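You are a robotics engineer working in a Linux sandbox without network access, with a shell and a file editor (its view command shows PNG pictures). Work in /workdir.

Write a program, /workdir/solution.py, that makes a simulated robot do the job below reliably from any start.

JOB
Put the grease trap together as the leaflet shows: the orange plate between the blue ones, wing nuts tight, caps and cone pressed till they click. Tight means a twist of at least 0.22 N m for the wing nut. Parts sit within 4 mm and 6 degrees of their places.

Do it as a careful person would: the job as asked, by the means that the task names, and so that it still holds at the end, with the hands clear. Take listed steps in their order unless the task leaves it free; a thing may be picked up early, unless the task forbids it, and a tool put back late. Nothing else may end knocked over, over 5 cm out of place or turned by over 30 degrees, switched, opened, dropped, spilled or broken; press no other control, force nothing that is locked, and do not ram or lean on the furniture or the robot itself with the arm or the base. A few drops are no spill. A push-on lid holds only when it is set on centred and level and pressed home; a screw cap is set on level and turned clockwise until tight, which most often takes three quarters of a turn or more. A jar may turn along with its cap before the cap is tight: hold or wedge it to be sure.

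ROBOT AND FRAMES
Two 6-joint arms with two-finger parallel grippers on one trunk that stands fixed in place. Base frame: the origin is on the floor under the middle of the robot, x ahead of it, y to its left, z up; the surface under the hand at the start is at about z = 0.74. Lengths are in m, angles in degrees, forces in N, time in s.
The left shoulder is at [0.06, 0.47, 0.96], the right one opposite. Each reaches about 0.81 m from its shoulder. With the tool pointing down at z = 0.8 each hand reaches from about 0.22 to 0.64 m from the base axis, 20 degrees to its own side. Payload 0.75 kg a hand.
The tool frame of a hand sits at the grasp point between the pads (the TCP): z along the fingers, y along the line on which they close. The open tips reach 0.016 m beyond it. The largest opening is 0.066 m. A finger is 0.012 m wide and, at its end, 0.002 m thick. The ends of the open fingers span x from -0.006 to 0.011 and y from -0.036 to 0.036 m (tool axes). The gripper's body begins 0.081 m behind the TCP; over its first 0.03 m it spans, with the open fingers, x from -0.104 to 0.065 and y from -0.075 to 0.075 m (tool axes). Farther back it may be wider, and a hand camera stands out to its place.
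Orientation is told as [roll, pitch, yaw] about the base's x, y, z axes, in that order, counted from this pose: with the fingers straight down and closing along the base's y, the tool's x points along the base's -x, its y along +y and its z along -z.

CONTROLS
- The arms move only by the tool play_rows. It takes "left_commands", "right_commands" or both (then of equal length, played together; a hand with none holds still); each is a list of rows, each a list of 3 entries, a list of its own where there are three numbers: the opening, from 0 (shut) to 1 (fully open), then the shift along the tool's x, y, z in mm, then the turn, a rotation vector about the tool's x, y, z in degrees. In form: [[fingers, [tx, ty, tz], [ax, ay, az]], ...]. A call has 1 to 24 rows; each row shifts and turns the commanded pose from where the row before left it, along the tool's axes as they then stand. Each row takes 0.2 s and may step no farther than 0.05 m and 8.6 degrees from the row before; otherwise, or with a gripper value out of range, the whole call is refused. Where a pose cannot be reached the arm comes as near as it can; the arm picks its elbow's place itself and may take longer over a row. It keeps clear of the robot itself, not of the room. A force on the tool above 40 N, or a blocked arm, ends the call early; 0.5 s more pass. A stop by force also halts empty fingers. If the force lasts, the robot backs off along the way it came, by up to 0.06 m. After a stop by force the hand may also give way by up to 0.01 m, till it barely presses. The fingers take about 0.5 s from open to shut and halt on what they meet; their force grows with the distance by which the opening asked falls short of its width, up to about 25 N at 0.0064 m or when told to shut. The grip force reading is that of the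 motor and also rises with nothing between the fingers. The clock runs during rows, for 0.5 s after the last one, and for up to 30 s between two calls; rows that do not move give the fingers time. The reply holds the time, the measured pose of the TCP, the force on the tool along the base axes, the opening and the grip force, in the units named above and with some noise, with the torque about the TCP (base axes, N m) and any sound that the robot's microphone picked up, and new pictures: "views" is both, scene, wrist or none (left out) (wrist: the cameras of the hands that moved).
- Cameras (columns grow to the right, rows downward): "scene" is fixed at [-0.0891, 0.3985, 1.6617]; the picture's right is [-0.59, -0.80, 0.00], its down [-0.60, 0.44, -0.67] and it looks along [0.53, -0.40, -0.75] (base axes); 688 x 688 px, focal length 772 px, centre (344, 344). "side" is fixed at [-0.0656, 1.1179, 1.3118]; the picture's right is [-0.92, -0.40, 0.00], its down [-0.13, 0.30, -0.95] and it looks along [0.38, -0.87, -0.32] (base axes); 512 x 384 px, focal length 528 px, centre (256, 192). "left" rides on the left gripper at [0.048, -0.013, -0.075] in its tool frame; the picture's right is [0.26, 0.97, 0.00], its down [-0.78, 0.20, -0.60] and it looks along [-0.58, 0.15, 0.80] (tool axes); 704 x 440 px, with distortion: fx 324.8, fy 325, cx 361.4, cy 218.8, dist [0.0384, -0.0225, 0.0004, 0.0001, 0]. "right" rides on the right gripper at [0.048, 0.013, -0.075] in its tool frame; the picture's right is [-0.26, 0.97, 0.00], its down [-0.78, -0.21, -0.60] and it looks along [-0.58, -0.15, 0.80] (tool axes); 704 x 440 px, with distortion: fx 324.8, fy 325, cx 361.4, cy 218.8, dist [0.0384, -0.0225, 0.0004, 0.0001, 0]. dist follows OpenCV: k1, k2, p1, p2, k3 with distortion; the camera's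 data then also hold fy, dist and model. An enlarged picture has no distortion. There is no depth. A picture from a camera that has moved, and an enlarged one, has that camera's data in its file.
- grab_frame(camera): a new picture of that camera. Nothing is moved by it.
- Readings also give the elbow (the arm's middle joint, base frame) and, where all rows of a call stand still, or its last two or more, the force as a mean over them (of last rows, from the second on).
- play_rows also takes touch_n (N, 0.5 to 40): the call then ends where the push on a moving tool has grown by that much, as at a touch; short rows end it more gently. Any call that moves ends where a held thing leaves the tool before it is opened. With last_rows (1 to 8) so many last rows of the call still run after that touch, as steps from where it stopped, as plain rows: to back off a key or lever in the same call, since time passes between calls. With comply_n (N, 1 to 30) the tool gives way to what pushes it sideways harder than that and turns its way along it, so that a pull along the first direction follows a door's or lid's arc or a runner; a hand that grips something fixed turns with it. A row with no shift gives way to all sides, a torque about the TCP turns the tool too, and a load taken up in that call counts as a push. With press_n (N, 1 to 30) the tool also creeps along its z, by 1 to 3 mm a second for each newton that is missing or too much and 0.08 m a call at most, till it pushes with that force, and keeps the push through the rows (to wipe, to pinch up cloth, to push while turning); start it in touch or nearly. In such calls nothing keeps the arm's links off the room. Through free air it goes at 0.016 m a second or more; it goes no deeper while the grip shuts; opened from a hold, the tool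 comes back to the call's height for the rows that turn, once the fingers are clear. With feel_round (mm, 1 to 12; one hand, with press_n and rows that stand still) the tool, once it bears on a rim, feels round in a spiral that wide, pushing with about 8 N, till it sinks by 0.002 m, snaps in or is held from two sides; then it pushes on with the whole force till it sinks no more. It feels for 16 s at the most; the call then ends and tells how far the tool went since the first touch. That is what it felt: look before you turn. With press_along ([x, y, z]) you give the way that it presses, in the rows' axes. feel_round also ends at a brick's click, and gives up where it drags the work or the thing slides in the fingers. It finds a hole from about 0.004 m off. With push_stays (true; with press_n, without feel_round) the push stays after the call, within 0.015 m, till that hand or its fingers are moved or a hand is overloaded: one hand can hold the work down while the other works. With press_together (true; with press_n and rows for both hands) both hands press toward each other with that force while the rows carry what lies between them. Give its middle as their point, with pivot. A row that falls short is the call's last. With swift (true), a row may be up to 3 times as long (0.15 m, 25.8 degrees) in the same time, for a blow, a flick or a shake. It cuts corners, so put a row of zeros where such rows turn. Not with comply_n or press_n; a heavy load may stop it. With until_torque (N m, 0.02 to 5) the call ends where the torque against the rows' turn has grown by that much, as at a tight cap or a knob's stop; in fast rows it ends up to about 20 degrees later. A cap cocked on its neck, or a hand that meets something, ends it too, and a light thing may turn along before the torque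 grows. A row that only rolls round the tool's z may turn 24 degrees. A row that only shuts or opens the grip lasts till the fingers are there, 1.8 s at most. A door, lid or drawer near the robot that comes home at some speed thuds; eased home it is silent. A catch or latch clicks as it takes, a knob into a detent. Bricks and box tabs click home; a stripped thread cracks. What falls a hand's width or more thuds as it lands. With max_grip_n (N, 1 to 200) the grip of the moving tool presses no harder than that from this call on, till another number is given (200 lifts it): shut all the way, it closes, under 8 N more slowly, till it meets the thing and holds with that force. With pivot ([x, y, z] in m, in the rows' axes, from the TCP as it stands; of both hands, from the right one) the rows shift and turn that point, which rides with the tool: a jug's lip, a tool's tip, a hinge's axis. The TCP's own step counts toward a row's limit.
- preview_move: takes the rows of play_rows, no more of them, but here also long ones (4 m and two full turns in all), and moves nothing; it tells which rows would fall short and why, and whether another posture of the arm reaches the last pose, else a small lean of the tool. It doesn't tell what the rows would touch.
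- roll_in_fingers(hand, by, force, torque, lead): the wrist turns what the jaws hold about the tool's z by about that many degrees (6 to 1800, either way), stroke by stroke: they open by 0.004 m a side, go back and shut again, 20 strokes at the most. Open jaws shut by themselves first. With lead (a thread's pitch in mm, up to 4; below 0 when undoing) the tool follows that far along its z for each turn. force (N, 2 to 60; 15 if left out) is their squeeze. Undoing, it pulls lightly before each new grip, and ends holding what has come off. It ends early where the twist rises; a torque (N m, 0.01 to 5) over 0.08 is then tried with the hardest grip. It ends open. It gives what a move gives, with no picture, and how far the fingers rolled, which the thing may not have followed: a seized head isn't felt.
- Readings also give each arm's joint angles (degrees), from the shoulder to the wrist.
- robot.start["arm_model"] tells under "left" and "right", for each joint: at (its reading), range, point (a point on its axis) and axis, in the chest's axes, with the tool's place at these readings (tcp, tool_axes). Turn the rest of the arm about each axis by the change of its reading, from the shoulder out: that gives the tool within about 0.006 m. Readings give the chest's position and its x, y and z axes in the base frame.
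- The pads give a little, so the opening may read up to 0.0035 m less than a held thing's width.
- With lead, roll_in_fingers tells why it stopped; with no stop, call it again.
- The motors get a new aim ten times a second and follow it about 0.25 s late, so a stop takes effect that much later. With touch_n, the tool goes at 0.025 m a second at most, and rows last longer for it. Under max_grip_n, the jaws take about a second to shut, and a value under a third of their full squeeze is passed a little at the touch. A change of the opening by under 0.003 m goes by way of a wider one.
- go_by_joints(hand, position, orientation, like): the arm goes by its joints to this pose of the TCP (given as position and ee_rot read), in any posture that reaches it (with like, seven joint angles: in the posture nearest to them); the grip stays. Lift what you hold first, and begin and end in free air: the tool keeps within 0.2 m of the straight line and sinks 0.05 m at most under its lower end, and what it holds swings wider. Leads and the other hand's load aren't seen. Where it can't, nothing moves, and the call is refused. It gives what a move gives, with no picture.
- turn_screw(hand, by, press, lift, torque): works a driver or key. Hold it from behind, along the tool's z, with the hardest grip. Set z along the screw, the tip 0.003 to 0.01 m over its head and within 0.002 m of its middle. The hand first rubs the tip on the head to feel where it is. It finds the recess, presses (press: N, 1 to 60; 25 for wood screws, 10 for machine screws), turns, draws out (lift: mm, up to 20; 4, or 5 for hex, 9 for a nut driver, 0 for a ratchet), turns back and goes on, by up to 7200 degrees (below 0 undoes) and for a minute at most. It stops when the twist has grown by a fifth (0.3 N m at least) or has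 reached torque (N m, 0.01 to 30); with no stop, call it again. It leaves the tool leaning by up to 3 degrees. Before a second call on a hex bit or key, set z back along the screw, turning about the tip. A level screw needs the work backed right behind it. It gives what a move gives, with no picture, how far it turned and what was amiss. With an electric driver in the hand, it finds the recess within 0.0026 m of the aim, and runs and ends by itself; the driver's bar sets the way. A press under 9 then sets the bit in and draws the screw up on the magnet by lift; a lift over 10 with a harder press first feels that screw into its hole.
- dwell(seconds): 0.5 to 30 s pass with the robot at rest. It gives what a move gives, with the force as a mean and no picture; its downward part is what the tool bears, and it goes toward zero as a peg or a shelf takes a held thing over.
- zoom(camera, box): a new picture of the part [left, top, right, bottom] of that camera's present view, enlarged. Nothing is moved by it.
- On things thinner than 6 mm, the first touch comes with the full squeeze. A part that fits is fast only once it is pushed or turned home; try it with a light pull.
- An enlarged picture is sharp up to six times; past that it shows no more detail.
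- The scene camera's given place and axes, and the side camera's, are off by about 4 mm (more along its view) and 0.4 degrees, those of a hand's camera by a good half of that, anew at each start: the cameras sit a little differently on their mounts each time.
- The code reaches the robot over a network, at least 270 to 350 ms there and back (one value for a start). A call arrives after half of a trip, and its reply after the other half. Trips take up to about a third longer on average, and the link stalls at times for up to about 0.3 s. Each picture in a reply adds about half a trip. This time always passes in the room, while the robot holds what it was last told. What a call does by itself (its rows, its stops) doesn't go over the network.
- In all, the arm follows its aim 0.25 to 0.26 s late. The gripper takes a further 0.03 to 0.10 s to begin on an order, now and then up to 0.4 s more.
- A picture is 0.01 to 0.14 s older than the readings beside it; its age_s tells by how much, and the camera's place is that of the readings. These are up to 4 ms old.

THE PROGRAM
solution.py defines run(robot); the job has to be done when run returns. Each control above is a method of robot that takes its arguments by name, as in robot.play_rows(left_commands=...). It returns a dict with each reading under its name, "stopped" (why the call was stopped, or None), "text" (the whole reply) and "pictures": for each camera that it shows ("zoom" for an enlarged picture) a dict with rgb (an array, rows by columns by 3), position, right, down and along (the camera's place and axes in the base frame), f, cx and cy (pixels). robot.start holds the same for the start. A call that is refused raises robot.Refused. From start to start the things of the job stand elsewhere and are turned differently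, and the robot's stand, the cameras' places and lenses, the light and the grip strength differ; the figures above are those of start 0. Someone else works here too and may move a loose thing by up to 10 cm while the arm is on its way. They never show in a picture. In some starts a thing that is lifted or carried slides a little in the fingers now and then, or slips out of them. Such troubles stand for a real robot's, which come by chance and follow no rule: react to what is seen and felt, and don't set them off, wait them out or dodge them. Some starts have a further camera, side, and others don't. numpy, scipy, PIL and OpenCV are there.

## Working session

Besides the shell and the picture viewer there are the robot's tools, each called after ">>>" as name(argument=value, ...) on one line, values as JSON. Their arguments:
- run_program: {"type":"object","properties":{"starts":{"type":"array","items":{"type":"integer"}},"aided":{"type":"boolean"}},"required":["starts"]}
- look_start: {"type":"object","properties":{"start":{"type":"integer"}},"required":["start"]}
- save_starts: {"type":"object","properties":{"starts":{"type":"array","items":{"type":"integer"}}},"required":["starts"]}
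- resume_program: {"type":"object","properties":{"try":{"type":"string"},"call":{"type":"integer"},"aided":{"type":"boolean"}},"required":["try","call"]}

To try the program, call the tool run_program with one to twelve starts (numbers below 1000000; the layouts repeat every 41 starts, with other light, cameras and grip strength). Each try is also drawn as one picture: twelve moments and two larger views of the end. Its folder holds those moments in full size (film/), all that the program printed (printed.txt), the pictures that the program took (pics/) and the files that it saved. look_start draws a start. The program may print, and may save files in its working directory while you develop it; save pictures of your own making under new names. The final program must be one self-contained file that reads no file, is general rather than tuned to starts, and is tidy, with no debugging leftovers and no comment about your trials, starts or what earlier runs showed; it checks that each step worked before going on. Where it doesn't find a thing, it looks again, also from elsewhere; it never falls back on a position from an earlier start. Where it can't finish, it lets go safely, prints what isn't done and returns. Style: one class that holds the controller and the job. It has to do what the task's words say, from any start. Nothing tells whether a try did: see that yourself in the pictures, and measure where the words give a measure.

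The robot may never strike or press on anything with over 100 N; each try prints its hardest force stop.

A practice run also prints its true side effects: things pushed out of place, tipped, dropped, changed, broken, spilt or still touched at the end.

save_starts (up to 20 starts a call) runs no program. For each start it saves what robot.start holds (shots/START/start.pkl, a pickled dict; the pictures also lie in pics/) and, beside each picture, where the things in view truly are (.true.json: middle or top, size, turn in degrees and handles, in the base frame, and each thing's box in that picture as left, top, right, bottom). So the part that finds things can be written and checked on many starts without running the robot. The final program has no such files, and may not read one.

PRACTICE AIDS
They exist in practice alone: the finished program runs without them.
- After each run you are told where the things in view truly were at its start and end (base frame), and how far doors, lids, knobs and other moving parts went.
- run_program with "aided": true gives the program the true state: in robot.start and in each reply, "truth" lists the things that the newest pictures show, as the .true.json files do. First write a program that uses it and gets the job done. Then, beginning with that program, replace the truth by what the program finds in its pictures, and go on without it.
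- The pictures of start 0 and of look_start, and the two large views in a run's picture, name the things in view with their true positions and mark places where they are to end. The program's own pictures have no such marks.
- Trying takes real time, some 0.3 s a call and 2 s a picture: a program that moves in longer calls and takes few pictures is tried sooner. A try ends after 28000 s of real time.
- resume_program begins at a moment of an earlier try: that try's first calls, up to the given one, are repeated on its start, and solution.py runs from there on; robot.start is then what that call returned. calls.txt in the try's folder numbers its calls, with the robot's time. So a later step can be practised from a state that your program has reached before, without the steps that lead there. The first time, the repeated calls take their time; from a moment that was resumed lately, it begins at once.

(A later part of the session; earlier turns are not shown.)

```bash
cd /workdir && cat src/f_plan.py
```

```text
# ---------------------------------------------------------------- grips and seats (mm)

PAD = np.array([0.0035, 0, 0.01])
TIPS = BLADE[4:]
GRIP_ERROR = spread([0.001, 0.0004, 0.001], [0.7, 2.0, 0.7])
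SLIDE, MISFIT = spread([0.003, 0.0005, 0.003], [1, 6, 1]), spread([0.003, 0.003, 0.005], 3)
JOLT, NUDGE = spread([0.002, 0.002, 0], [0, 0, 1]), spread([0.005, 0.005, 0], [0, 0, 4])
SEAT_ERROR, SET_ERROR = spread([0.0006, 0.0015, 0.0004], [0.3, 0.8, 0.5]), spread([0.003, 0.003, 0.00015], [0.1, 0.1, 3])
STROKE_ERROR, HUB_SLIP = spread([0, 0, 0.0006], [0, 0, 2]), spread([0.001, 0.001, 0.002], [0, 0, 20])
GAP_TO_TAKE, GAP_TO_LEAVE, SHALLOW_DROP = 0.007, 0.004, 0.045
TILTS = (0, 10, 20, 28, 35, 42, 49, -10, -20, -28, -35)
ROUND, ALONG_X, ALONG_Y = range(0, 360, 15), (0, 180), (90, 270)
IN_END, OUT_END = -1, 1


def grip_at(tips, azimuth, tilt, back=0):
    """The tool's pose for pads that close on a part's upright axis, or `back` of it, with the tips that low."""
    height = tips + 6.5 * math.cos(math.radians(tilt)) + 5.5 * abs(math.sin(math.radians(tilt)))
    return frame(rz(azimuth) @ [-back, 0, height] / 1000, attitude(azimuth, tilt)) @ frame(-PAD)


def grips(width, tips, azimuths, back=0, cost=0.0, alike=True, deep=0, span=0):
    """Families of grips, one for each tilt; the part's symmetry makes the members of a family alike.

    The fingers go on by `deep` along their own length, past something as wide as `span`.
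    """
    return [Record(width=width / 1000, span=max(span, width) / 1000, cost=cost, shallow=False,
                   grips=[grip_at(tips, a, t, back * np.sign(t)) @ frame([0, 0, deep / 1000]) for a in group])
            for t in TILTS for group in ([azimuths] if alike else [[a] for a in azimuths])]


def pinches(width, height, azimuths, tilts, depth=8, span=0):
    """Families of grips for a part that lies, at this height of its axis and with the tips so deep beyond that."""
    def pinch(azimuth, tilt):
        back = 6.5 * abs(math.sin(math.radians(tilt))) + 5.5 * abs(math.cos(math.radians(tilt))) - depth
        return frame(rz(azimuth) @ [-back * np.sign(tilt), 0, height] / 1000, attitude(azimuth, tilt)) @ frame(-PAD)

    return [Record(width=width / 1000, span=max(span, width) / 1000, cost=1.0, shallow=depth < 0,
                   grips=[pinch(a, sense * t) for a in azimuths]) for t in tilts for sense in (1, -1)]


def squared_up(place, grip):
    """A part's place in the hand once the pads have centred and turned it."""
    place = twist(np.r_[0, 0, 0, np.cross(place[:3, :3] @ grip[:3, 1], [0, 1, 0])], PAD) @ place
    return shifted(place, [0, -apply(place @ grip, PAD)[1], 0])


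def kind(families, spare, rise, entry, gate, home=3, turns=(0,), press=(), clicks=False):
    """A part's grips, those for moving it only, the ways it may be stood and the forces (N) that feel it in.

    It is free `rise` over the bench and `entry` over its seat; `gate` over its seat it begins to engage,
    and under `home` it is in, but for the click if it has one.
    """
    return Record(families=families, spare=spare, turns=turns, press=press, clicks=clicks,
                  rise=rise / 1000, entry=entry / 1000, gate=gate / 1000, home=home / 1000)


def cap_kind(width, entry, gate):
    return kind(grips(width, 3.5, ROUND), pinches(width, 6, ROUND, (90, 132, 138)), 35, entry, gate, 4.5,
                press=(9, 15), clicks=True)


PLATE = kind(grips(12, 88, ALONG_Y) + grips(12, 88, ALONG_Y, 11, 0.4) + grips(12, 94.5, ALONG_Y, 11, 1.0)
             + pinches(42, 96, ALONG_X, (54, 48, 42), -4), pinches(42, 96, ALONG_X, (90, 70), -4), 60, 122, 109.3, turns=())
KINDS = {"baffle": PLATE, "weir": PLATE, "cap": cap_kind(40.8, 50, 12), "vent": cap_kind(35.6, 28, 11.5),
         "basket": kind(grips(12.4, 45, ALONG_X) + grips(12.4, 53, ALONG_X, cost=0.7), [], 30, 87, 74.8, turns=range(0, 180, 30)),
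         "pipe": kind(grips(35, 63, ROUND, deep=12, span=39.2) + grips(31, 74, ROUND, cost=3.0, span=36),
                      pinches(31, 50, ROUND, (45, 90)) + pinches(31, 16, ROUND, (135,)),
                      30, 122, 21.3, press=(9, 15)),
         "lid": kind(grips(16, 10, ALONG_X, alike=False), [], 30, 32, 18.8, turns=range(0, 360, 30)),
         "nut": kind(grips(19, 2.5, ALONG_X), grips(41.6, 9, ALONG_Y, cost=1.5) + pinches(19, 1, ALONG_Y, (135, 150), 5)
                     + [family for turn in (-15, 0, 15) for family in pinches(41.6, 17, np.add(ALONG_Y, turn), (45, 90), 6.5, 46)],
                     35, 28, 14, 11.3, range(0, 180, 15), (5,)),
         "cone": kind(grips(51, 31, ROUND, span=52), pinches(52, 46, ROUND, (80,)) + pinches(31.8, 11, ROUND, (128,)),
                      30, 30, 16, 4.5, press=(9, 15), clicks=True)}
NUT_GRIP = grip_at(4.5, 0, 0) @ frame([0.002, 0, 0])
NUT_OPENING, NUT_HOVER, NUT_PITCH, SNUG, TIGHT = 0.044, 0.032, 0.00125, 0.165, 0.5
PUSHES = (6, 10, 14, 18, 22, 26)


def seat(host, x, z, end, turns=(0,), tilt=55):
    """A part's place on its host, the end of the tank whose hand fits it, and how far that hand may lean."""
    return Record(host=host, end=end, tilt=tilt, places=[frame([x / 1000, 0, z / 1000], rz(turn)) for turn in turns])


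SEATS = {"basket": seat("tank", INLET, LEDGE, IN_END),
         "baffle in": seat("tank", SLOTS["baffle in"], FLOOR, IN_END),
         "baffle out": seat("tank", SLOTS["baffle out"], FLOOR, IN_END),
         "weir": seat("tank", SLOTS["weir"], FLOOR, IN_END),
         "pipe": seat("tank", SOCKET, FLOOR, OUT_END),
         "cap": seat("pipe", 0, 73, OUT_END),
         "lid": seat("tank", 0, RIM, OUT_END),
         "nut in": seat("tank", -STUD, RIM + LID, IN_END, range(0, 180, 15), tilt=5),
         "nut out": seat("tank", STUD, RIM + LID, OUT_END, range(0, 180, 15), tilt=5),
         "cone": seat("lid", INLET, LID, OUT_END),
         "vent": seat("lid", SOCKET, LID, OUT_END)}


def kind_of(name):
    return KINDS[sort_of(name)]


def hand_at(end, tank):
    return "left" if tank[1, 0] * end > 0 else "right"


def seats_of(name, layout):
    return [layout[SEATS[name].host] @ place for place in SEATS[name].places]


def built_up_to(name, layout):
    """The layout with all that precedes this part exactly in its seat; what is there already keeps its heading."""
    layout = dict(layout)
    for earlier in list(SEATS)[:list(SEATS).index(name)]:
        place = seats_of(earlier, layout)[0]
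        offset = inv(place) @ layout.get(earlier, place)
        layout[earlier] = place @ frame(axes=rz(heading(offset))) if distance(offset, UPRIGHT) < 0.01 else place
    return layout


def without(layout, *names):
    return {name: pose for name, pose in layout.items() if name not in names}


# ---------------------------------------------------------------- room for the arms

FAR, STAND_FRONT, STAND_TOP, OVER_ALL = 0.03, 0.175, 0.85, 0.99
SURE_COST, MOST_COST = 8.0, 11.0


@lru_cache(None)
def hand_cloud(hand, millimetres):
    """Points on a hand with this opening, and the margin that each is to keep."""
    pieces = finger_pieces(millimetres / 1000) + body_pieces(hand)
    points = np.vstack([surface(piece, ConvexHull(piece).simplices, 0.005 if k < 2 else 0.012)
                        for k, piece in enumerate(pieces)])
    return points, np.clip(0.0027 - 0.04 * points[:, 2], 0.002, 0.008)


def gap_to(layout, points, margins, gap=FAR):
    """By how much points clear the things, beyond their margins."""
    margins = np.broadcast_to(margins, len(points))
    low, high = points.min(0) - FAR, points.max(0) + FAR
    for name, pose in layout.items():
        shape = shape_of(name)
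        if np.linalg.norm(pose[:3, 3] - np.clip(pose[:3, 3], low, high)) > math.hypot(shape.radius, shape.high[2]):
            continue
        local = apply(inv(pose), points)
        near = np.flatnonzero(np.abs(local - np.clip(local, shape.low, shape.high)).max(1) - margins < gap)
        if len(near):
            gap = min(gap, np.min(shape.tree.query(local[near], distance_upper_bound=FAR)[0] - margins[near]))
    return gap


def clearance(layout, hand, tool, opening, load=()):
    """The gap that a hand, its forearm and the points that it carries leave to the bench, stand and things."""
    points, margins = hand_cloud(hand, round(opening * 1000))
    points, margins = apply(tool, np.vstack([points, *load])), np.r_[margins, [0.002] * sum(map(len, load))]
    gap = min(FAR, np.min(points[:, 2] - BENCH - margins) + 0.008,
              np.min(np.maximum(points[:, 0] - STAND_FRONT, points[:, 2] - STAND_TOP) - margins))
    if np.min(points[:, 2] - BENCH - margins) < -0.0005:
        return -FAR
    arm = chain(hand, joints_for(hand, tool))
    forearm = np.linspace(arm.points[2], arm.points[4], 16) - [0, 0, 0.04]
    return gap_to(layout, forearm, 0.0, gap_to(layout, points, margins, gap))


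def strain(hand, tool):
    """How awkward a pose is for the arm; infinite where it can't take it."""
    reach = np.linalg.norm(wrist_of(hand, tool))
    if reach > REACH or tool[2, 2] > -0.55:
        return math.inf
    q = joints_for(hand, tool)
    slack = travel_left(q)
    if slack < 0:
        return math.inf
    return ((max(reach - 0.55, 0) / 0.04) ** 2 + (max(15 - slack, 0) / 15) ** 2 + (q[3] / 70) ** 2
            + 0.3 * (q[5] / 100) ** 2 + (max(35 - q[4], 0) / 20) ** 2 + 3 * (1 + tool[2, 2]))


def crowding(gap):
    return 1.5 * max(1 - gap / 0.008, 0) ** 2 if gap > 0 else math.inf


def wide_for(width):
    return min(width + 2 * GAP_TO_TAKE, WIDEST)


def best_grip(layout, hand, poses, grips, opening, rise, limit):
    """The best way to have a part at one of these poses in one of these grips, if it costs under the limit."""
    best, options = None, []
    for pose in poses:
        for grip in grips:
            tool = pose @ grip
            cost = strain(hand, lifted(tool, rise))
            if cost < limit:
                options.append(Record(cost=max(cost, strain(hand, tool)), tool=tool, grip=grip))
    for option in sorted(options, key=lambda o: o.cost):
        if option.cost >= limit:
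            break
        cost = option.cost + crowding(clearance(layout, hand, option.tool, opening))
        if cost < limit and all(clearance(layout, hand, drawn_in(hand, lifted(option.tool, up)), opening) > 0
                                for up in (0.036, 0.018, 0.055, 0.075)):
            best, limit, option.cost = option, cost, cost
    return best


def plan_transfer(layout, name, hand, goals, seated=False, enough=0.5):
    """One grip in which the hand can both take the part and set it down at one of the goals, or None.

    The search ends at a plan that costs less than `enough`.
    """
    part, rest, best, limit = kind_of(name), without(layout, name), None, MOST_COST
    for family in part.families if seated else part.families + part.spare:
        if best and best.cost < enough:
            break
        if seated and -family.grips[0][2, 2] < math.cos(math.radians(SEATS[name].tilt)):
            continue
        if family.shallow and lean_of(layout[name]) < 30:
            continue
        wide = wide_for(family.span)
        take = best_grip(rest, hand, [layout[name]], family.grips, wide, part.rise, limit - family.cost)
        drop = SHALLOW_DROP if seated and family.shallow else 0.0
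        put = take and best_grip(rest, hand, [lifted(goal, drop) for goal in goals], family.grips,
                                 family.span + 2 * GAP_TO_LEAVE, part.entry - drop if seated else part.rise,
                                 limit - family.cost - take.cost)
        if put and clearance({name: layout[name]}, hand, take.tool, wide) > 0:
            limit = family.cost + take.cost + put.cost
            best = Record(name=name, hand=hand, grip=take.grip, family=family, cost=limit, failures=0, drop=drop,
                          origin=layout[name], goal=lifted(put.tool @ inv(take.grip), -drop), place=None)
    return best


def hands_for(name, tank):
    """Both hands, first the one that is meant to fit the part."""
    hand = hand_at(SEATS[name].end, tank)
    return hand, OTHER[hand]


def plan_fitting(layout, name, enough=0.5):
    """The way to fit a part from where it lies; the other hand comes in where the first one has to strain."""
    best = None
    for hand in hands_for(name, layout["tank"]):
        if best is None or best.cost > max(enough, SURE_COST / 2):
            plan = plan_transfer(layout, name, hand, seats_of(name, layout), True, enough)
            best = plan if plan and (best is None or plan.cost < best.cost - 1) else best
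    if best:
        best.place = inv(layout[SEATS[name].host]) @ best.goal
    return best


def can_fit(layout, name):
    """Whether the part can be fitted from where it lies, once its turn has come."""
    plan = plan_fitting(built_up_to(name, layout), name, SURE_COST)
    return plan is not None and plan.cost < SURE_COST


def can_take(layout, name, hand):
    return plan_transfer(layout, name, hand, [lifted(layout[name], 0.001)], enough=MOST_COST) is not None


def stretch(hand, A, B):
    """Poses from A to B by the joints, with the tool's lean going evenly from the one to the other."""
    qa, qb, poses = joints_for(hand, A), joints_for(hand, B), []
    count = int(max(distance(A, B) / 0.02, np.abs(qb - qa).max() / 4, abs(qb[0] - qa[0]) / 2.5)) + 1
    for share in np.arange(1, count + 1) / count:
        arm = chain(hand, qa + share * (qb - qa))
        up = arm.tool[:3, :3] @ (A[2, :3] + share * (B[2, :3] - A[2, :3]))
        poses.append(twist(np.r_[0, 0, 0, np.cross(up / np.linalg.norm(up), [0, 0, 1])], arm.points[4]) @ arm.tool)
    q = np.array([qa] + [joints_for(hand, pose) for pose in poses])
    if np.abs(np.diff(q, axis=0)).max() > 9 or min(map(travel_left, q[1:-1]), default=0) < -2:
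        return [chain(hand, qa + (qb - qa) * (k + 1) / count).tool for k in range(count)]
    return poses


def ascent(hand, pose, gap_at):
    """Poses that rise from this one as far as the arm can, edging away from what comes near."""
    poses = [pose]
    while poses[-1][2, 3] < 1.14:
        steps = [drawn_in(hand, shifted(poses[-1], [x, y, 0.015]), REACH) for x in (0, -0.006, 0.006) for y in (0, -0.006, 0.006)]
        step = steps[0] if gap_at(steps[0]) > min(gap_at(poses[-1]) + 0.002, 0.018) else max(steps, key=gap_at)
        if travel_left(joints_for(hand, step)) < -3:
            break
        poses.append(step)
    return poses


def inset(area, spots):
    """How far spots lie inside an area."""
    return np.minimum(spots[..., :2] - area[0], area[1] - spots[..., :2]).min(-1)


def plan_route(layout, hand, start, goal, opening, load, lowest, bench):
    """Legs of poses that lead from start to goal, as low as leaves room and with a load over the bench, or None."""
    def gap_at(pose):
        return clearance(layout, hand, pose, opening, load)

    def roomy(pose, room):
        if load and room and inset(bench, pose[:3, 3]) < min(4 * room, *(inset(bench, end[:3, 3]) - 0.01 for end, _ in ends)):
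            return False
        return gap_at(pose) >= min(room, *(gap - 0.003 + 0.15 * distance(pose, end) for end, gap in ends))

    ends = [(pose, gap_at(pose)) for pose in (start, goal)]
    ascents = [ascent(hand, pose, gap_at) for pose in (start, goal)]
    for room, reaches in ((0.018, (1, 0.54, 0.49, 0.44) if load else (1, 0.5)), (0.008, (1, 0.42)), (0, (1,))):
        for height, reach in product(np.arange(max(min(start[2, 3], goal[2, 3]), lowest), 1.16, 0.03), reaches):
            up, down = ([poses[0]] + [pose for pose in poses[1:] if pose[2, 3] < height + 0.005] for poses in ascents)
            stops = [up[-1], drawn_in(hand, up[-1], reach), drawn_in(hand, down[-1], reach), down[-1]]
            legs = [up, *[[A, *stretch(hand, A, B)] for A, B in zip(stops, stops[1:]) if not np.allclose(A, B)], down[::-1]]
            poses = [pose for leg in legs for pose in leg[1:]]
            if all(travel_left(joints_for(hand, pose)) > -5 for pose in stops[1:3]) and \
                    all(roomy(pose, room) for pose in poses[::3] + poses[1::3] + poses[2::3]):
                return [leg for leg in legs if len(leg) > 1]
    return None


def out_of_view(hand, view):
    """A pose high at the arm's own side in which it hides least of the bench."""
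    bench = np.mgrid[0.3:0.75:0.02, -0.7:0.6:0.02, 0.77:0.8].reshape(3, -1).T
    column, row = np.rint(project(view, bench)).astype(int).T
    shown = (column >= 0) & (row >= 0) & (column < view.size[0]) & (row < view.size[1])
    weight = np.exp(-0.5 * (bench[shown, 1] / 0.35) ** 2)

    def hidden(tool):
        trial = Record(**vars(view) | {"blind": np.zeros_like(view.blind)})
        blot(trial, [apply(tool, piece) for piece in finger_pieces(WIDEST) + body_pieces(hand)]
             + link_pieces(chain(hand, joints_for(hand, tool))), 3)
        return trial.blind[row[shown], column[shown]] @ weight + 3 * abs(joints_for(hand, tool)[0]) / 90

    poses = [frame(SHOULDER[hand] + rz(turn) @ [reach, 0, up], attitude(turn))
             for turn in SIDE[hand] * np.arange(20, 131, 15) for reach in (0.2, 0.27, 0.34) for up in (0.0, 0.06)]
    return min((pose for pose in poses if abs(pose[1, 3]) < 0.75 and strain(hand, pose) < 3), key=hidden)


# ---------------------------------------------------------------- bringing the work within reach

STATION, WALL = np.array([0.385, 0.02]), 0.0026
RACKED, NUTS = ("baffle in", "baffle out", "weir"), ("nut in", "nut out")


def plan_hold(layout, hand, way):
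    """A pinch on the tank's near wall that the hand can keep all along the way, on its own half."""
    end, near = SIDE[hand] * np.sign(way[0][1, 0]), -np.sign(way[0][0, 1])
    holds = [shifted(grip_at(103, azimuth, tilt), [end * x, near * 0.0736, 0])
             for x in (0.08, 0.088, 0.096) for azimuth in ALONG_X for tilt in (*TILTS, 54)]
    options = [(max(strain(hand, lifted(pose @ grip, 0.025)) for pose in way[::len(way) - 1]), grip) for grip in holds
               if np.min(apply(grip, hand_cloud(hand, 17)[0])[:, 0] * end) > 0.012]
    best, limit = None, 8.0
    for cost, grip in sorted(options, key=lambda o: o[0]):
        if cost < limit:
            cost += crowding(min(clearance(layout | {"tank": pose}, hand, pose @ grip, wide_for(WALL)) for pose in way))
        if cost < limit:
            best, limit = grip, cost
    return best


def tank_way(start, station, lag):
    """Evenly spaced poses from start to station; the greater the lag, the later the tank goes sideways."""
    shares = np.linspace(0, 1, 60)
    poses = [shifted(blend(start, station, s), [0, (s ** lag - s) * (station[1, 3] - start[1, 3]), 0]) for s in shares]
    run = np.cumsum([0] + [distance(A, B) + 1e-6 for A, B in zip(poses, poses[1:])])
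    return [poses[k] for k in np.searchsorted(run, np.linspace(0, run[-1], 9))]


def plan_haul(layout, bench):
    """A way for the tank to where both arms can do their share, the pinches for it and the room that it takes."""
    start, tank = layout["tank"], SHAPES["tank"].cloud
    fixed = {name: pose for name, pose in layout.items() if name in ("rack", "lid", *RACKED)}
    for room, edge in ((0.014, 0.08), (0.008, 0.065), (0.0, 0.05)):
        spots = area_grid(np.array([[max(bench[0, 0] + edge, 0.29), -0.085], [0.47, 0.12]]), 0.015)
        for at in sorted(spots, key=lambda at: np.linalg.norm((at[:2] - STATION) * [1, 1.5])):
            station = frame(at, rz(90 * np.sign(start[1, 0])))
            if gap_to(fixed, apply(station, tank), room) < 0:
                continue
            if not all(can_fit(fixed | {"tank": station}, name) for name in RACKED if name in fixed):
                continue
            for way in (tank_way(start, station, lag) for lag in (1, 2, 4, 10, 0.4)):
                swept = np.vstack([apply(pose, tank) for pose in way[2:]])
                holds = gap_to(fixed, swept, room) >= 0 and {hand: plan_hold(fixed, hand, way[::2]) for hand in HANDS}
                if holds and all(hold is not None for hold in holds.values()):
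                    hands = [apply(pose @ holds[hand], hand_cloud(hand, 17)[0][::3]) for hand in HANDS for pose in way]
                    shade = apply(station, tank * [1, 1, 0] + [0, 0, 0.015])
                    return Record(way=way, holds=holds, swept=np.vstack([swept, shade, *hands]))
    return None


def free_spots(layout, name, bench, keep_off, wish, rest=UPRIGHT):
    """Lists of poses on the bench that leave a part room, spot by spot, the most wished for first."""
    cloud, turns = apply(rest, shape_of(name).cloud), kind_of(name).turns if rest is UPRIGHT else range(0, 360, 30)
    if not turns:
        return
    points = np.vstack([apply(pose, shape_of(other).cloud) for other, pose in without(layout, name).items()] + keep_off)
    taken = cKDTree(points[points[:, 2] < BENCH + 0.125, :2])
    spots = area_grid(bench, 0.02)[:, :2]
    spots = spots[taken.query(spots)[0] > 0.04]
    outline = np.vstack([cloud[ConvexHull(cloud[:, :2]).vertices[::2]], cloud[::len(cloud) // 25 + 1]])
    room = np.zeros((len(spots), len(turns)))
    for k, turn in enumerate(turns):
        covered = spots[:, None] + (outline @ rz(turn).T)[:, :2]
        inside = ((covered > bench[0] + 0.02) & (covered < bench[1] - 0.02)).all((1, 2))
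        room[inside, k] = np.minimum(taken.query(covered[inside], distance_upper_bound=0.09)[0].min(1), 0.09)
    cost = wish(spots) + 2 * (1 - room.max(1) / 0.09) ** 2 + 2 * np.maximum(1 - inset(bench, spots) / 0.12, 0) ** 2
    chosen = []
    for k in np.argsort(cost):
        if room[k].max() > 0.025 and all(np.linalg.norm(spots[k] - at) > 0.035 for at in chosen):
            chosen.append(spots[k])
            yield [frame([*spots[k], BENCH], rz(turn)) @ rest for turn, own in zip(turns, room[k])
                   if own > max(0.025, room[k].max() - 0.02)]


def handy_for(hand, *poses):
    """A wish for spots within easy reach of a hand and near to these poses."""
    def wish(spots):
        reach = np.linalg.norm(spots - SHOULDER[hand][:2], axis=1)
        way = sum(np.linalg.norm(spots - pose[:2, 3], axis=1) for pose in poses)
        return (np.maximum(np.abs(reach - 0.42) - 0.09, 0) / 0.06) ** 2 + 2 * way

    return wish


def between_hands(spots):
    return 15 * np.max([np.linalg.norm(spots - SHOULDER[hand][:2], axis=1) for hand in HANDS], 0)


def plan_staging(layout, name, bench, later, keep_off, anywhere=False):
    """The next move that brings a part to a spot from which it can be fitted in the `later` layout.

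    Failing that, it goes to where the other hand can take it over; one that lies is laid so that it can be
    righted. One that may go `anywhere` is at least got out of the way.
    """
    hands = hands_for(name, later["tank"])
    movers = [hand for hand in hands if can_take(layout, name, hand)]
    both = layout | {"tank later": later["tank"]}
    handy = {hand: handy_for(hand, layout[name], later["tank"]) for hand in hands}

    def moves(mover, wish, things=both, keep_off=keep_off):
        spots = islice(free_spots(things, name, bench, keep_off, wish), 12)
        return filter(None, (plan_transfer(layout, name, mover, goals) for goals in spots))

    def serves(plan):
        after = later | {name: plan.goal}
        near = [n for n in SEATS if n in after and distance(after[n], plan.goal) < 0.2 and after[n][2, 3] < BENCH + 0.01]
        return all(can_fit(after, n) or (n != name and not can_fit(later, n)) for n in near)

    def can_right(goal):
        stands = [frame([*goal[:2, 3], BENCH], rz(turn)) for turn in kind_of(name).turns]
        if not stands:
            return can_fit(later | {name: goal}, name)
        return plan_transfer(layout | {name: goal}, name, hands[0], stands, enough=MOST_COST) is not None

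    def options():
        for hand, mover in product(hands, movers):
            yield from filter(serves, moves(mover, handy[hand]))
        if movers == [hands[1]]:
            yield from (plan for plan in moves(hands[1], between_hands, layout, [])
                        if can_take(layout | {name: plan.goal}, name, hands[0]))
        for wish in (handy[hands[0]], between_hands) if lean_of(layout[name]) > 30 else ():
            spots = islice(free_spots(both, name, bench, keep_off, wish, tumbled(name)[0]), 8)
            for goals, mover in product(spots, movers):
                plans = filter(None, (plan_transfer(layout, name, mover, [goal], enough=3) for goal in goals))
                yield from (plan for plan in sorted(plans, key=lambda plan: plan.cost) if can_right(plan.goal))
        for hand, mover in product(hands, movers) if anywhere else ():
            yield from (plan for plan in moves(mover, handy[hand])
                        if can_take(later | {name: plan.goal}, name, mover))

    return next(options(), None)
```

```bash
cd /workdir && cat src/e_where.py src/d_parts.py; grep -n "TIGHTEN nut in" runs/035_start64/log.txt
```

```text
# ---------------------------------------------------------------- searching a picture

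WORK_AREA = np.array([[0.18, -0.85], [0.9, 0.75]])
FIND_ERROR = spread([0.007, 0.007, 0.00015], [0.05, 0.05, 6])
THINGS = ("tank", "rack", "lid", "basket", "baffle in", "baffle out", "weir", "cone", "cap", "pipe", "vent",
          "nut in", "nut out")
UPRIGHT = np.eye(4)
FALL_ERROR = spread([0.007, 0.007, 0.006], 8)
PERIODS = {"tank": 360, "rack": 360, "lid": 180, "basket": 180, "baffle": 180, "weir": 180, "nut": 180}
PLATE_TUMBLES = ((87.5, 0), (65, 0), (40, 0), (18, 0))
TUMBLES = {"baffle": PLATE_TUMBLES, "weir": PLATE_TUMBLES, "basket": ((90, 0), (35, 0), (0, 25)),
           "lid": ((0, 0), (18, 0), (0, 22), (0, 48)), "pipe": ((86.5, 0), (180, 0)), "cone": ((77, 0), (180, 0)),
           "cap": ((90, 0), (180, 0)), "vent": ((90, 0), (180, 0)), "nut": ((0, 90), (0, 139), (0, 180))}
LOOKOUTS = {hand: [frame([x, y * SIDE[hand], 0.99], attitude(azimuth * SIDE[hand], -10))
                   for x, y, azimuth in ((0.33, 0.12, -25), (0.33, 0.42, 0), (0.48, 0.25, -60))] for hand in HANDS}


def sort_of(name):
    return name.split()[0]


def shape_of(name):
    return SHAPES[sort_of(name)]


def tumbled(name):
    """The ways in which a fallen part may lie on the bench, the one on its side first."""
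    rests = [frame(axes=rx(roll) @ ry(pitch)) for pitch, roll in TUMBLES[sort_of(name)]]
    clouds = [apply(rest, shape_of(name).points) for rest in rests]
    return [shifted(rest, -np.r_[(points.min(0) + points.max(0))[:2] / 2, points[:, 2].min()])
            for rest, points in zip(rests, clouds)]


def box_round(shape, pose, margin=0.01):
    return apply(pose, corners(*np.c_[shape.low - margin, shape.high + margin] * 1000))


def lookout_for(hand, point):
    """A pose from which a hand's camera sees a point from close by."""
    azimuth = math.degrees(math.atan2(*(point - SHOULDER[hand])[1::-1]))
    at = np.r_[point[:2], max(point[2] + 0.11, 0.9)] - rz(azimuth) @ [0.06, 0, 0]
    return drawn_in(hand, frame(at, attitude(azimuth)), 0.58)


def area_grid(area, step, height=BENCH):
    spots = np.mgrid[area[0, 0]:area[1, 0]:step, area[0, 1]:area[1, 1]:step].reshape(2, -1).T
    return np.c_[spots, np.full(len(spots), height)]


def sample(view, table, points, layer=None):
    """What a table over the picture's pixels holds at these points; its frame stands for all outside."""
    pixels = project(view, points)
    column, row = (np.clip(pixels[..., k] + 0.5, 0, view.size[k] - 1).astype(np.int32) for k in (0, 1))
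    return table[row, column] if layer is None else table[layer, row, column]


def unseen(view):
    mask = np.ones(view.blind.shape, bool)
    mask[2:-2, 2:-2] = view.blind[2:-2, 2:-2] > 0
    return mask


def paint_tables(view, paints):
    """How well each pixel suits each of these paints, judged against the colour of the bench."""
    colour = colours(view.smooth)
    spots = area_grid(np.array([[0.3, -0.55], [0.7, 0.55]]), 0.01)
    bench = sample(view, colour, spots)[~sample(view, unseen(view), spots)]
    bench = bench[np.linalg.norm(bench[:, 1:], axis=1) < 0.25]
    colour = colour - (np.median(bench, 0) if len(bench) > 20 else colours(PAINTS[NOTHING]))
    tables = np.zeros((len(PAINTS), *view.blind.shape), np.float32)
    for paint in paints:
        light, *tint = colours(PAINTS[paint]) - colours(PAINTS[NOTHING])
        depth = np.linalg.norm(tint)
        share = np.clip(colour[..., 1:] @ tint / (depth ** 2 + 1e-6), 0.55, 1.5)[..., None]
        table = np.exp(-np.sum((colour[..., 1:] - share * tint) ** 2, -1) / (0.09 + 0.15 * depth) ** 2)
        if depth < 0.2 and abs(light) > 0.3:
            table *= np.clip(colour[..., 0] / (0.35 * light) * 0.8 + 0.2, 0, 1)
        tables[paint] = np.where(unseen(view), 0.4, table)
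    return tables


def likeness(view, tables, shape, pose, others):
    """How well the picture's colours suit a shape where the other things leave it in sight."""
    pixels = project(view, apply(pose, shape.middle + 0.9 * (shape.cloud[::len(shape.cloud) // 150 + 1] - shape.middle)))
    pixels = pixels[((pixels > 0) & (pixels < view.size - 1)).all(1)]
    hit = cast(view, [(shape, pose), *others], pixels)
    column, row = pixels[hit.body == 0].astype(int).T
    return tables[hit.paint[hit.body == 0], row, column].sum() / (len(row) + 10)


def edge_tables(view, tolerance):
    """For eight directions, how much of an edge runs across each within so many pixels of each pixel."""
    colour = colours(view.smooth).astype(np.float32)
    gx, gy = (cv2.Sobel(colour, cv2.CV_32F, *order, scale=0.25) for order in ((1, 0), (0, 1)))
    difference_, product = np.sum(gx * gx - gy * gy, -1), np.sum(2 * gx * gy, -1)
    power = np.hypot(difference_, product)
    steepness, angle = np.sqrt(power), np.arctan2(product, difference_)
    ridge = steepness > 0.75 * cv2.dilate(steepness, np.ones((3, 3)))
    strength = ridge * power / (power + 0.06 ** 2)
    disc = cv2.getStructuringElement(cv2.MORPH_ELLIPSE, (2 * tolerance + 1,) * 2)
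    tables = np.array([cv2.GaussianBlur(cv2.dilate(strength * np.maximum(np.cos(angle - k * np.pi / 4), 0) ** 2, disc),
                                        (0, 0), 0.4 * tolerance) for k in range(8)])
    return np.where(unseen(view), 0.2, tables - 0.35 * np.roll(tables, 4, 0)).astype(np.float32)


def template(shape, pose, eye, edges=70, patches=24):
    """Edge points with their directions and surface points with their paints, as seen from an eye on the x axis."""
    middle = apply(pose, shape.middle)
    along = (middle - eye) / np.linalg.norm(middle - eye)
    view = Record(pose=frame(eye, np.c_[[0, 1, 0], np.cross(along, [0, 1, 0]), along]), centre=np.full(2, 150.0),
                  f=min(np.linalg.norm(middle - eye) * 230 / np.linalg.norm(shape.high - shape.low), 3000),
                  size=np.full(2, 300), blind=np.zeros((300, 300), np.uint8))
    line = contour(view, shape, pose, count=150)
    pick = np.linspace(0, len(line.at) - 1, edges).astype(int)
    tangent = np.diff(apply(pose, shape.points)[line.ends[pick]], axis=1)[:, 0]
    pixels = np.random.default_rng(0).uniform(30, 270, (400, 2))
    hit = cast(view, [(shape, pose)], pixels)
    rarity = 1 / np.sqrt(np.bincount(hit.paint)[hit.paint])
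    chosen = np.argsort(-(hit.body == 0).astype(float) * rarity * np.linspace(1, 0, len(pixels)))[:patches]
    chosen = chosen[hit.body[chosen] == 0]
    rays = np.c_[(pixels[chosen] - view.centre) / view.f, np.ones(len(chosen))]
    return Record(at=line.at[pick], tangent=tangent / np.linalg.norm(tangent, axis=1, keepdims=True),
                  patches=apply(view.pose, rays * hit.depth[chosen, None]), paints=hit.paint[chosen])


def search(view, shape, period, area, rest, count=3):
    """The likeliest poses of a shape that lies on the bench as `rest` says and repeats every `period` degrees."""
    radius = np.linalg.norm(apply(rest, shape.points)[:, :2], axis=1).max()
    step = float(np.clip(0.09 * radius, 0.003, 0.011))
    spots = area_grid(area, step)
    spots = spots[~sample(view, unseen(view), spots + apply(rest, shape.middle) * [0, 0, 1])]
    if not len(spots):
        return []
    toward = view.pose[:3, 3] - spots
    span = np.hypot(toward[:, 0], toward[:, 1])
    depth = np.median(toward @ -view.pose[:3, 2])
    paints = paint_tables(view, np.unique(shape.paints))
    edges = edge_tables(view, max(int(0.75 * step * view.f / depth), 1))
    facing = (toward[:, 0] + 1j * toward[:, 1]) / span

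    def placed(points, which):
        flat = facing[which, None] * (points[:, 0] + 1j * points[:, 1])
        return np.stack([spots[which, :1] + flat.real, spots[which, 1:2] + flat.imag, spots[which, 2:] + points[:, 2]], -1)

    def colour_score(pattern, which, every):
        return sample(view, paints, placed(pattern.patches[::every], which), pattern.paints[::every]).mean(1)

    def edge_score(pattern, which, every):
        at = placed(pattern.at[::every], which)
        run = project(view, placed((pattern.at + 0.002 * pattern.tangent)[::every], which)) - project(view, at)
        return sample(view, edges, at, np.rint(np.arctan2(run[..., 0], -run[..., 1]) * 8 / np.pi).astype(int) % 8).mean(1)

    found = []
    slope = np.arctan2(toward[:, 2], span)
    bands = (slope - slope.min()) // 0.45
    for band in np.unique(bands):
        within = np.flatnonzero(bands == band)
        eye = np.array([np.median(span[within]), 0, toward[0, 2]])
        for turn in np.linspace(0, period, max(int(math.radians(period) * radius / step / 1.5), 1), endpoint=False):
            pattern = template(shape, frame(axes=rz(turn)) @ rest, eye)
            which = within[colour_score(pattern, within, 5) > 0.3]
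            which = which[np.argsort(-edge_score(pattern, which, 6))[:40 + len(which) // 12]]
            score = colour_score(pattern, which, 1) * edge_score(pattern, which, 1)
            found += [(score[k], which[k], turn) for k in np.argsort(-score)[:60] if score[k] > 0.15]
    best = []
    for score, k, turn in sorted(found, reverse=True):
        pose = frame(spots[k], rz(np.degrees(np.angle(facing[k])) + turn)) @ rest
        if len(best) < count and all(distance(pose, other.pose) > 0.6 * radius for other in best):
            best.append(Record(pose=pose, score=score))
    return best


def bench_edge(view, things, area, axis, sense):
    """How far the bench is seen to go on beyond one side of an area on it, and whether it is seen to end there."""
    blot(view, things, 3)
    colour, hidden = colours(view.smooth), unseen(view)
    line = np.full((80, 3), BENCH)
    line[:, 1 - axis] = np.linspace(*area[:, 1 - axis], len(line))
    half = 0.004 * np.eye(3)[axis]
    for edge in area[int(sense > 0), axis] + sense * np.arange(0, 0.3, 0.003):
        line[:, axis] = edge
        shown = ~(sample(view, hidden, line - half) | sample(view, hidden, line + half))
        change = sample(view, colour, line[shown] + half) - sample(view, colour, line[shown] - half)
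        if shown.sum() < 12 or np.linalg.norm(np.median(change, 0)) > 0.08:
            break
    return edge, shown.sum() >= 12
# ---------------------------------------------------------------- the parts (mm, origin under the middle)

SLOTS = {"baffle in": -45, "weir": 5, "baffle out": 55}
RIM, FLOOR, LEDGE, STUD, SOCKET, INLET, LID = 118.2, 9, 43.5, 152, 98, -92.9, 4.8
BEAD = (0, 36, 72, 108, 144, 180)


def tank_mesh():
    spout = [(15 * math.cos(a), 30.7 + 15 * math.sin(a)) for a in np.radians(np.arange(0, 360, 18))]
    solids = [tub([(133.6, 74.3, 3.5, 0), (134.2, 74.9, 4, 0.6), *rounded(134.2, 74.9, 4, RIM - 1.1, 1.3, BEAD),
                   (131.6, 72.3, 1.4, FLOOR)], STEEL),
              lathe([(21, FLOOR), (21, 30.3), (16.5, 30.3), (16.5, FLOOR + 0.3)], WHITE, SOCKET),
              slab((-114.8, 114.8), (-75, -74), (56.3, 92.4), PAPER), prism(spout, 0, 134, 163, WHITE)]
    for k in (-1, 1):
        solids += [slab((134 * k, 167.8 * k), (-29.8, 29.8), (115.5, RIM), STEEL),
                   lathe([(3.6, RIM), (3.6, 136), (2.6, 137)], STEEL, STUD * k, 12),
                   slab((-131.6, -53.5), (58.2 * k, 72.3 * k), (40, LEDGE), STEEL)]
        solids += [prism([(FLOOR, x + 2.4 * m), (107.4, x + 2.4 * m), (114.2, x + 6 * m), (114.2, x + 8.5 * m),
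                          (FLOOR, x + 8.5 * m)], 1, 65.1 * k, 72.3 * k, STEEL) for x in SLOTS.values() for m in (-1, 1)]
    return mesh(*solids)


def lid_mesh():
    return mesh(slab((-168, 168), (-76.8, 76.8), (0, LID), GREEN),
                tub([(35, 8, 2.5, LID), *rounded(35, 8, 2.5, 30, 2.5, (0, 30, 60, 90))], GREEN),
                lathe([(13.2, LID), (13.2, 16.2), (8.5, 16.2), (8.5, LID + 0.1)], GREEN, SOCKET),
                lathe([(21, LID), (21, 20.8), (18, 20.8), (16.5, 19.3), (16.5, LID + 0.1)], GREEN, INLET))


def basket_mesh():
    return mesh(tub([*rounded(35.9, 69, 5.5, 2.5, 2.5, (-90, -60, -30, 0)), *rounded(35.9, 69, 5.5, 57, 1.9, BEAD),
                     (32.1, 65.2, 1.7, 5)], YELLOW), block(33.6, 6.2, (49.3, 67.6), 2, YELLOW))


def plate_mesh(paint, *panes):
    return mesh(block(6, 21, (85, 105.6), 2, paint), *[slab((-1.5, 1.5), y, z, paint) for y, z in panes])


def nut_mesh():
    wing = [(1, 8.8), (12.7, 20.8), (21.8, 20.5), (23.6, 15.1), (14.4, 7.4)]
    return mesh(lathe([(9.5, 0), (9.5, 14.9), (4.2, 14.9), (4.2, 1)], BLACK, sides=24),
                *[prism([(z, x * k) for z, x in wing], 1, -2.7, 2.7, BLACK) for k in (-1, 1)])


def open_fingers_mesh():
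    rings = BLADE.reshape(2, 4, 3)[:, [0, 2, 3, 1]] * 1000 + [0, WIDEST * 500, 0]
    return mesh(loft(rings, BLACK), loft(rings[:, ::-1] * [1, -1, 1], BLACK))


OPEN_FINGERS = open_fingers_mesh()
SHAPES = {
    "tank": tank_mesh(), "lid": lid_mesh(), "basket": basket_mesh(), "nut": nut_mesh(),
    "baffle": plate_mesh(BLUE, ((-70.7, 70.7), (25, 105)), ((-70.7, -56.6), (0, 25)), ((56.6, 70.7), (0, 25))),
    "weir": plate_mesh(ORANGE, ((-70.7, 70.7), (0, 70)), ((-70.7, -56.6), (70, 105)), ((56.6, 70.7), (70, 105)),
                       ((-20, 20), (70, 86))),
    "pipe": mesh(lathe([(14.6, 0), (15.5, 1.4), (15.5, 68.2), (19.6, 68.2), (19.6, 73), (15.5, 73), (15.5, 85.2),
                        (12.5, 85.2), (12.5, 1)], WHITE)),
    "cap": mesh(lathe([(16.2, 12.2), (16.2, 0), (20.4, 0), (20.4, 14.6), (20.13, 15.6), (19.4, 16.33), (18.4, 16.6)], RED)),
    "vent": mesh(lathe([(14, 11.5), (14, 0), (17.7, 0), (17.7, 16.2), (16.6, 17.7)], BLACK)),
    "cone": mesh(lathe([(14.9, 0), (15.9, 1.5), (15.9, 22), (26, 38), (26, 56), (22.4, 56), (22.4, 39), (12, 22),
                        (12, 1)], GREY)),
    "rack": mesh(slab((-80, 80), (-75, 75), (0, 7.5), WOOD),
                 *[prism([(7.5, x + 2 * m), (47, x + 2 * m), (54.7, x + 5.7 * m), (54.7, x + 8.1 * m), (7.5, x + 8.1 * m)],
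                         1, 52 * k, 74 * k, WOOD) for x in (-55, 0, 55) for m in (-1, 1) for k in (-1, 1)]),
}
RACK_SLOTS = [frame([x, 0, 0.008]) for x in (0.055, 0, -0.055)]


def joined(*bodies):
    return mesh(*[(apply(pose, shape.points), shape.faces, shape.paints) for shape, pose in bodies])
758:[501 t975 r1193] TIGHTEN nut in
786:[519 t1027 r1244] TIGHTEN nut in
821:[537 t1079 r1303] TIGHTEN nut in
```

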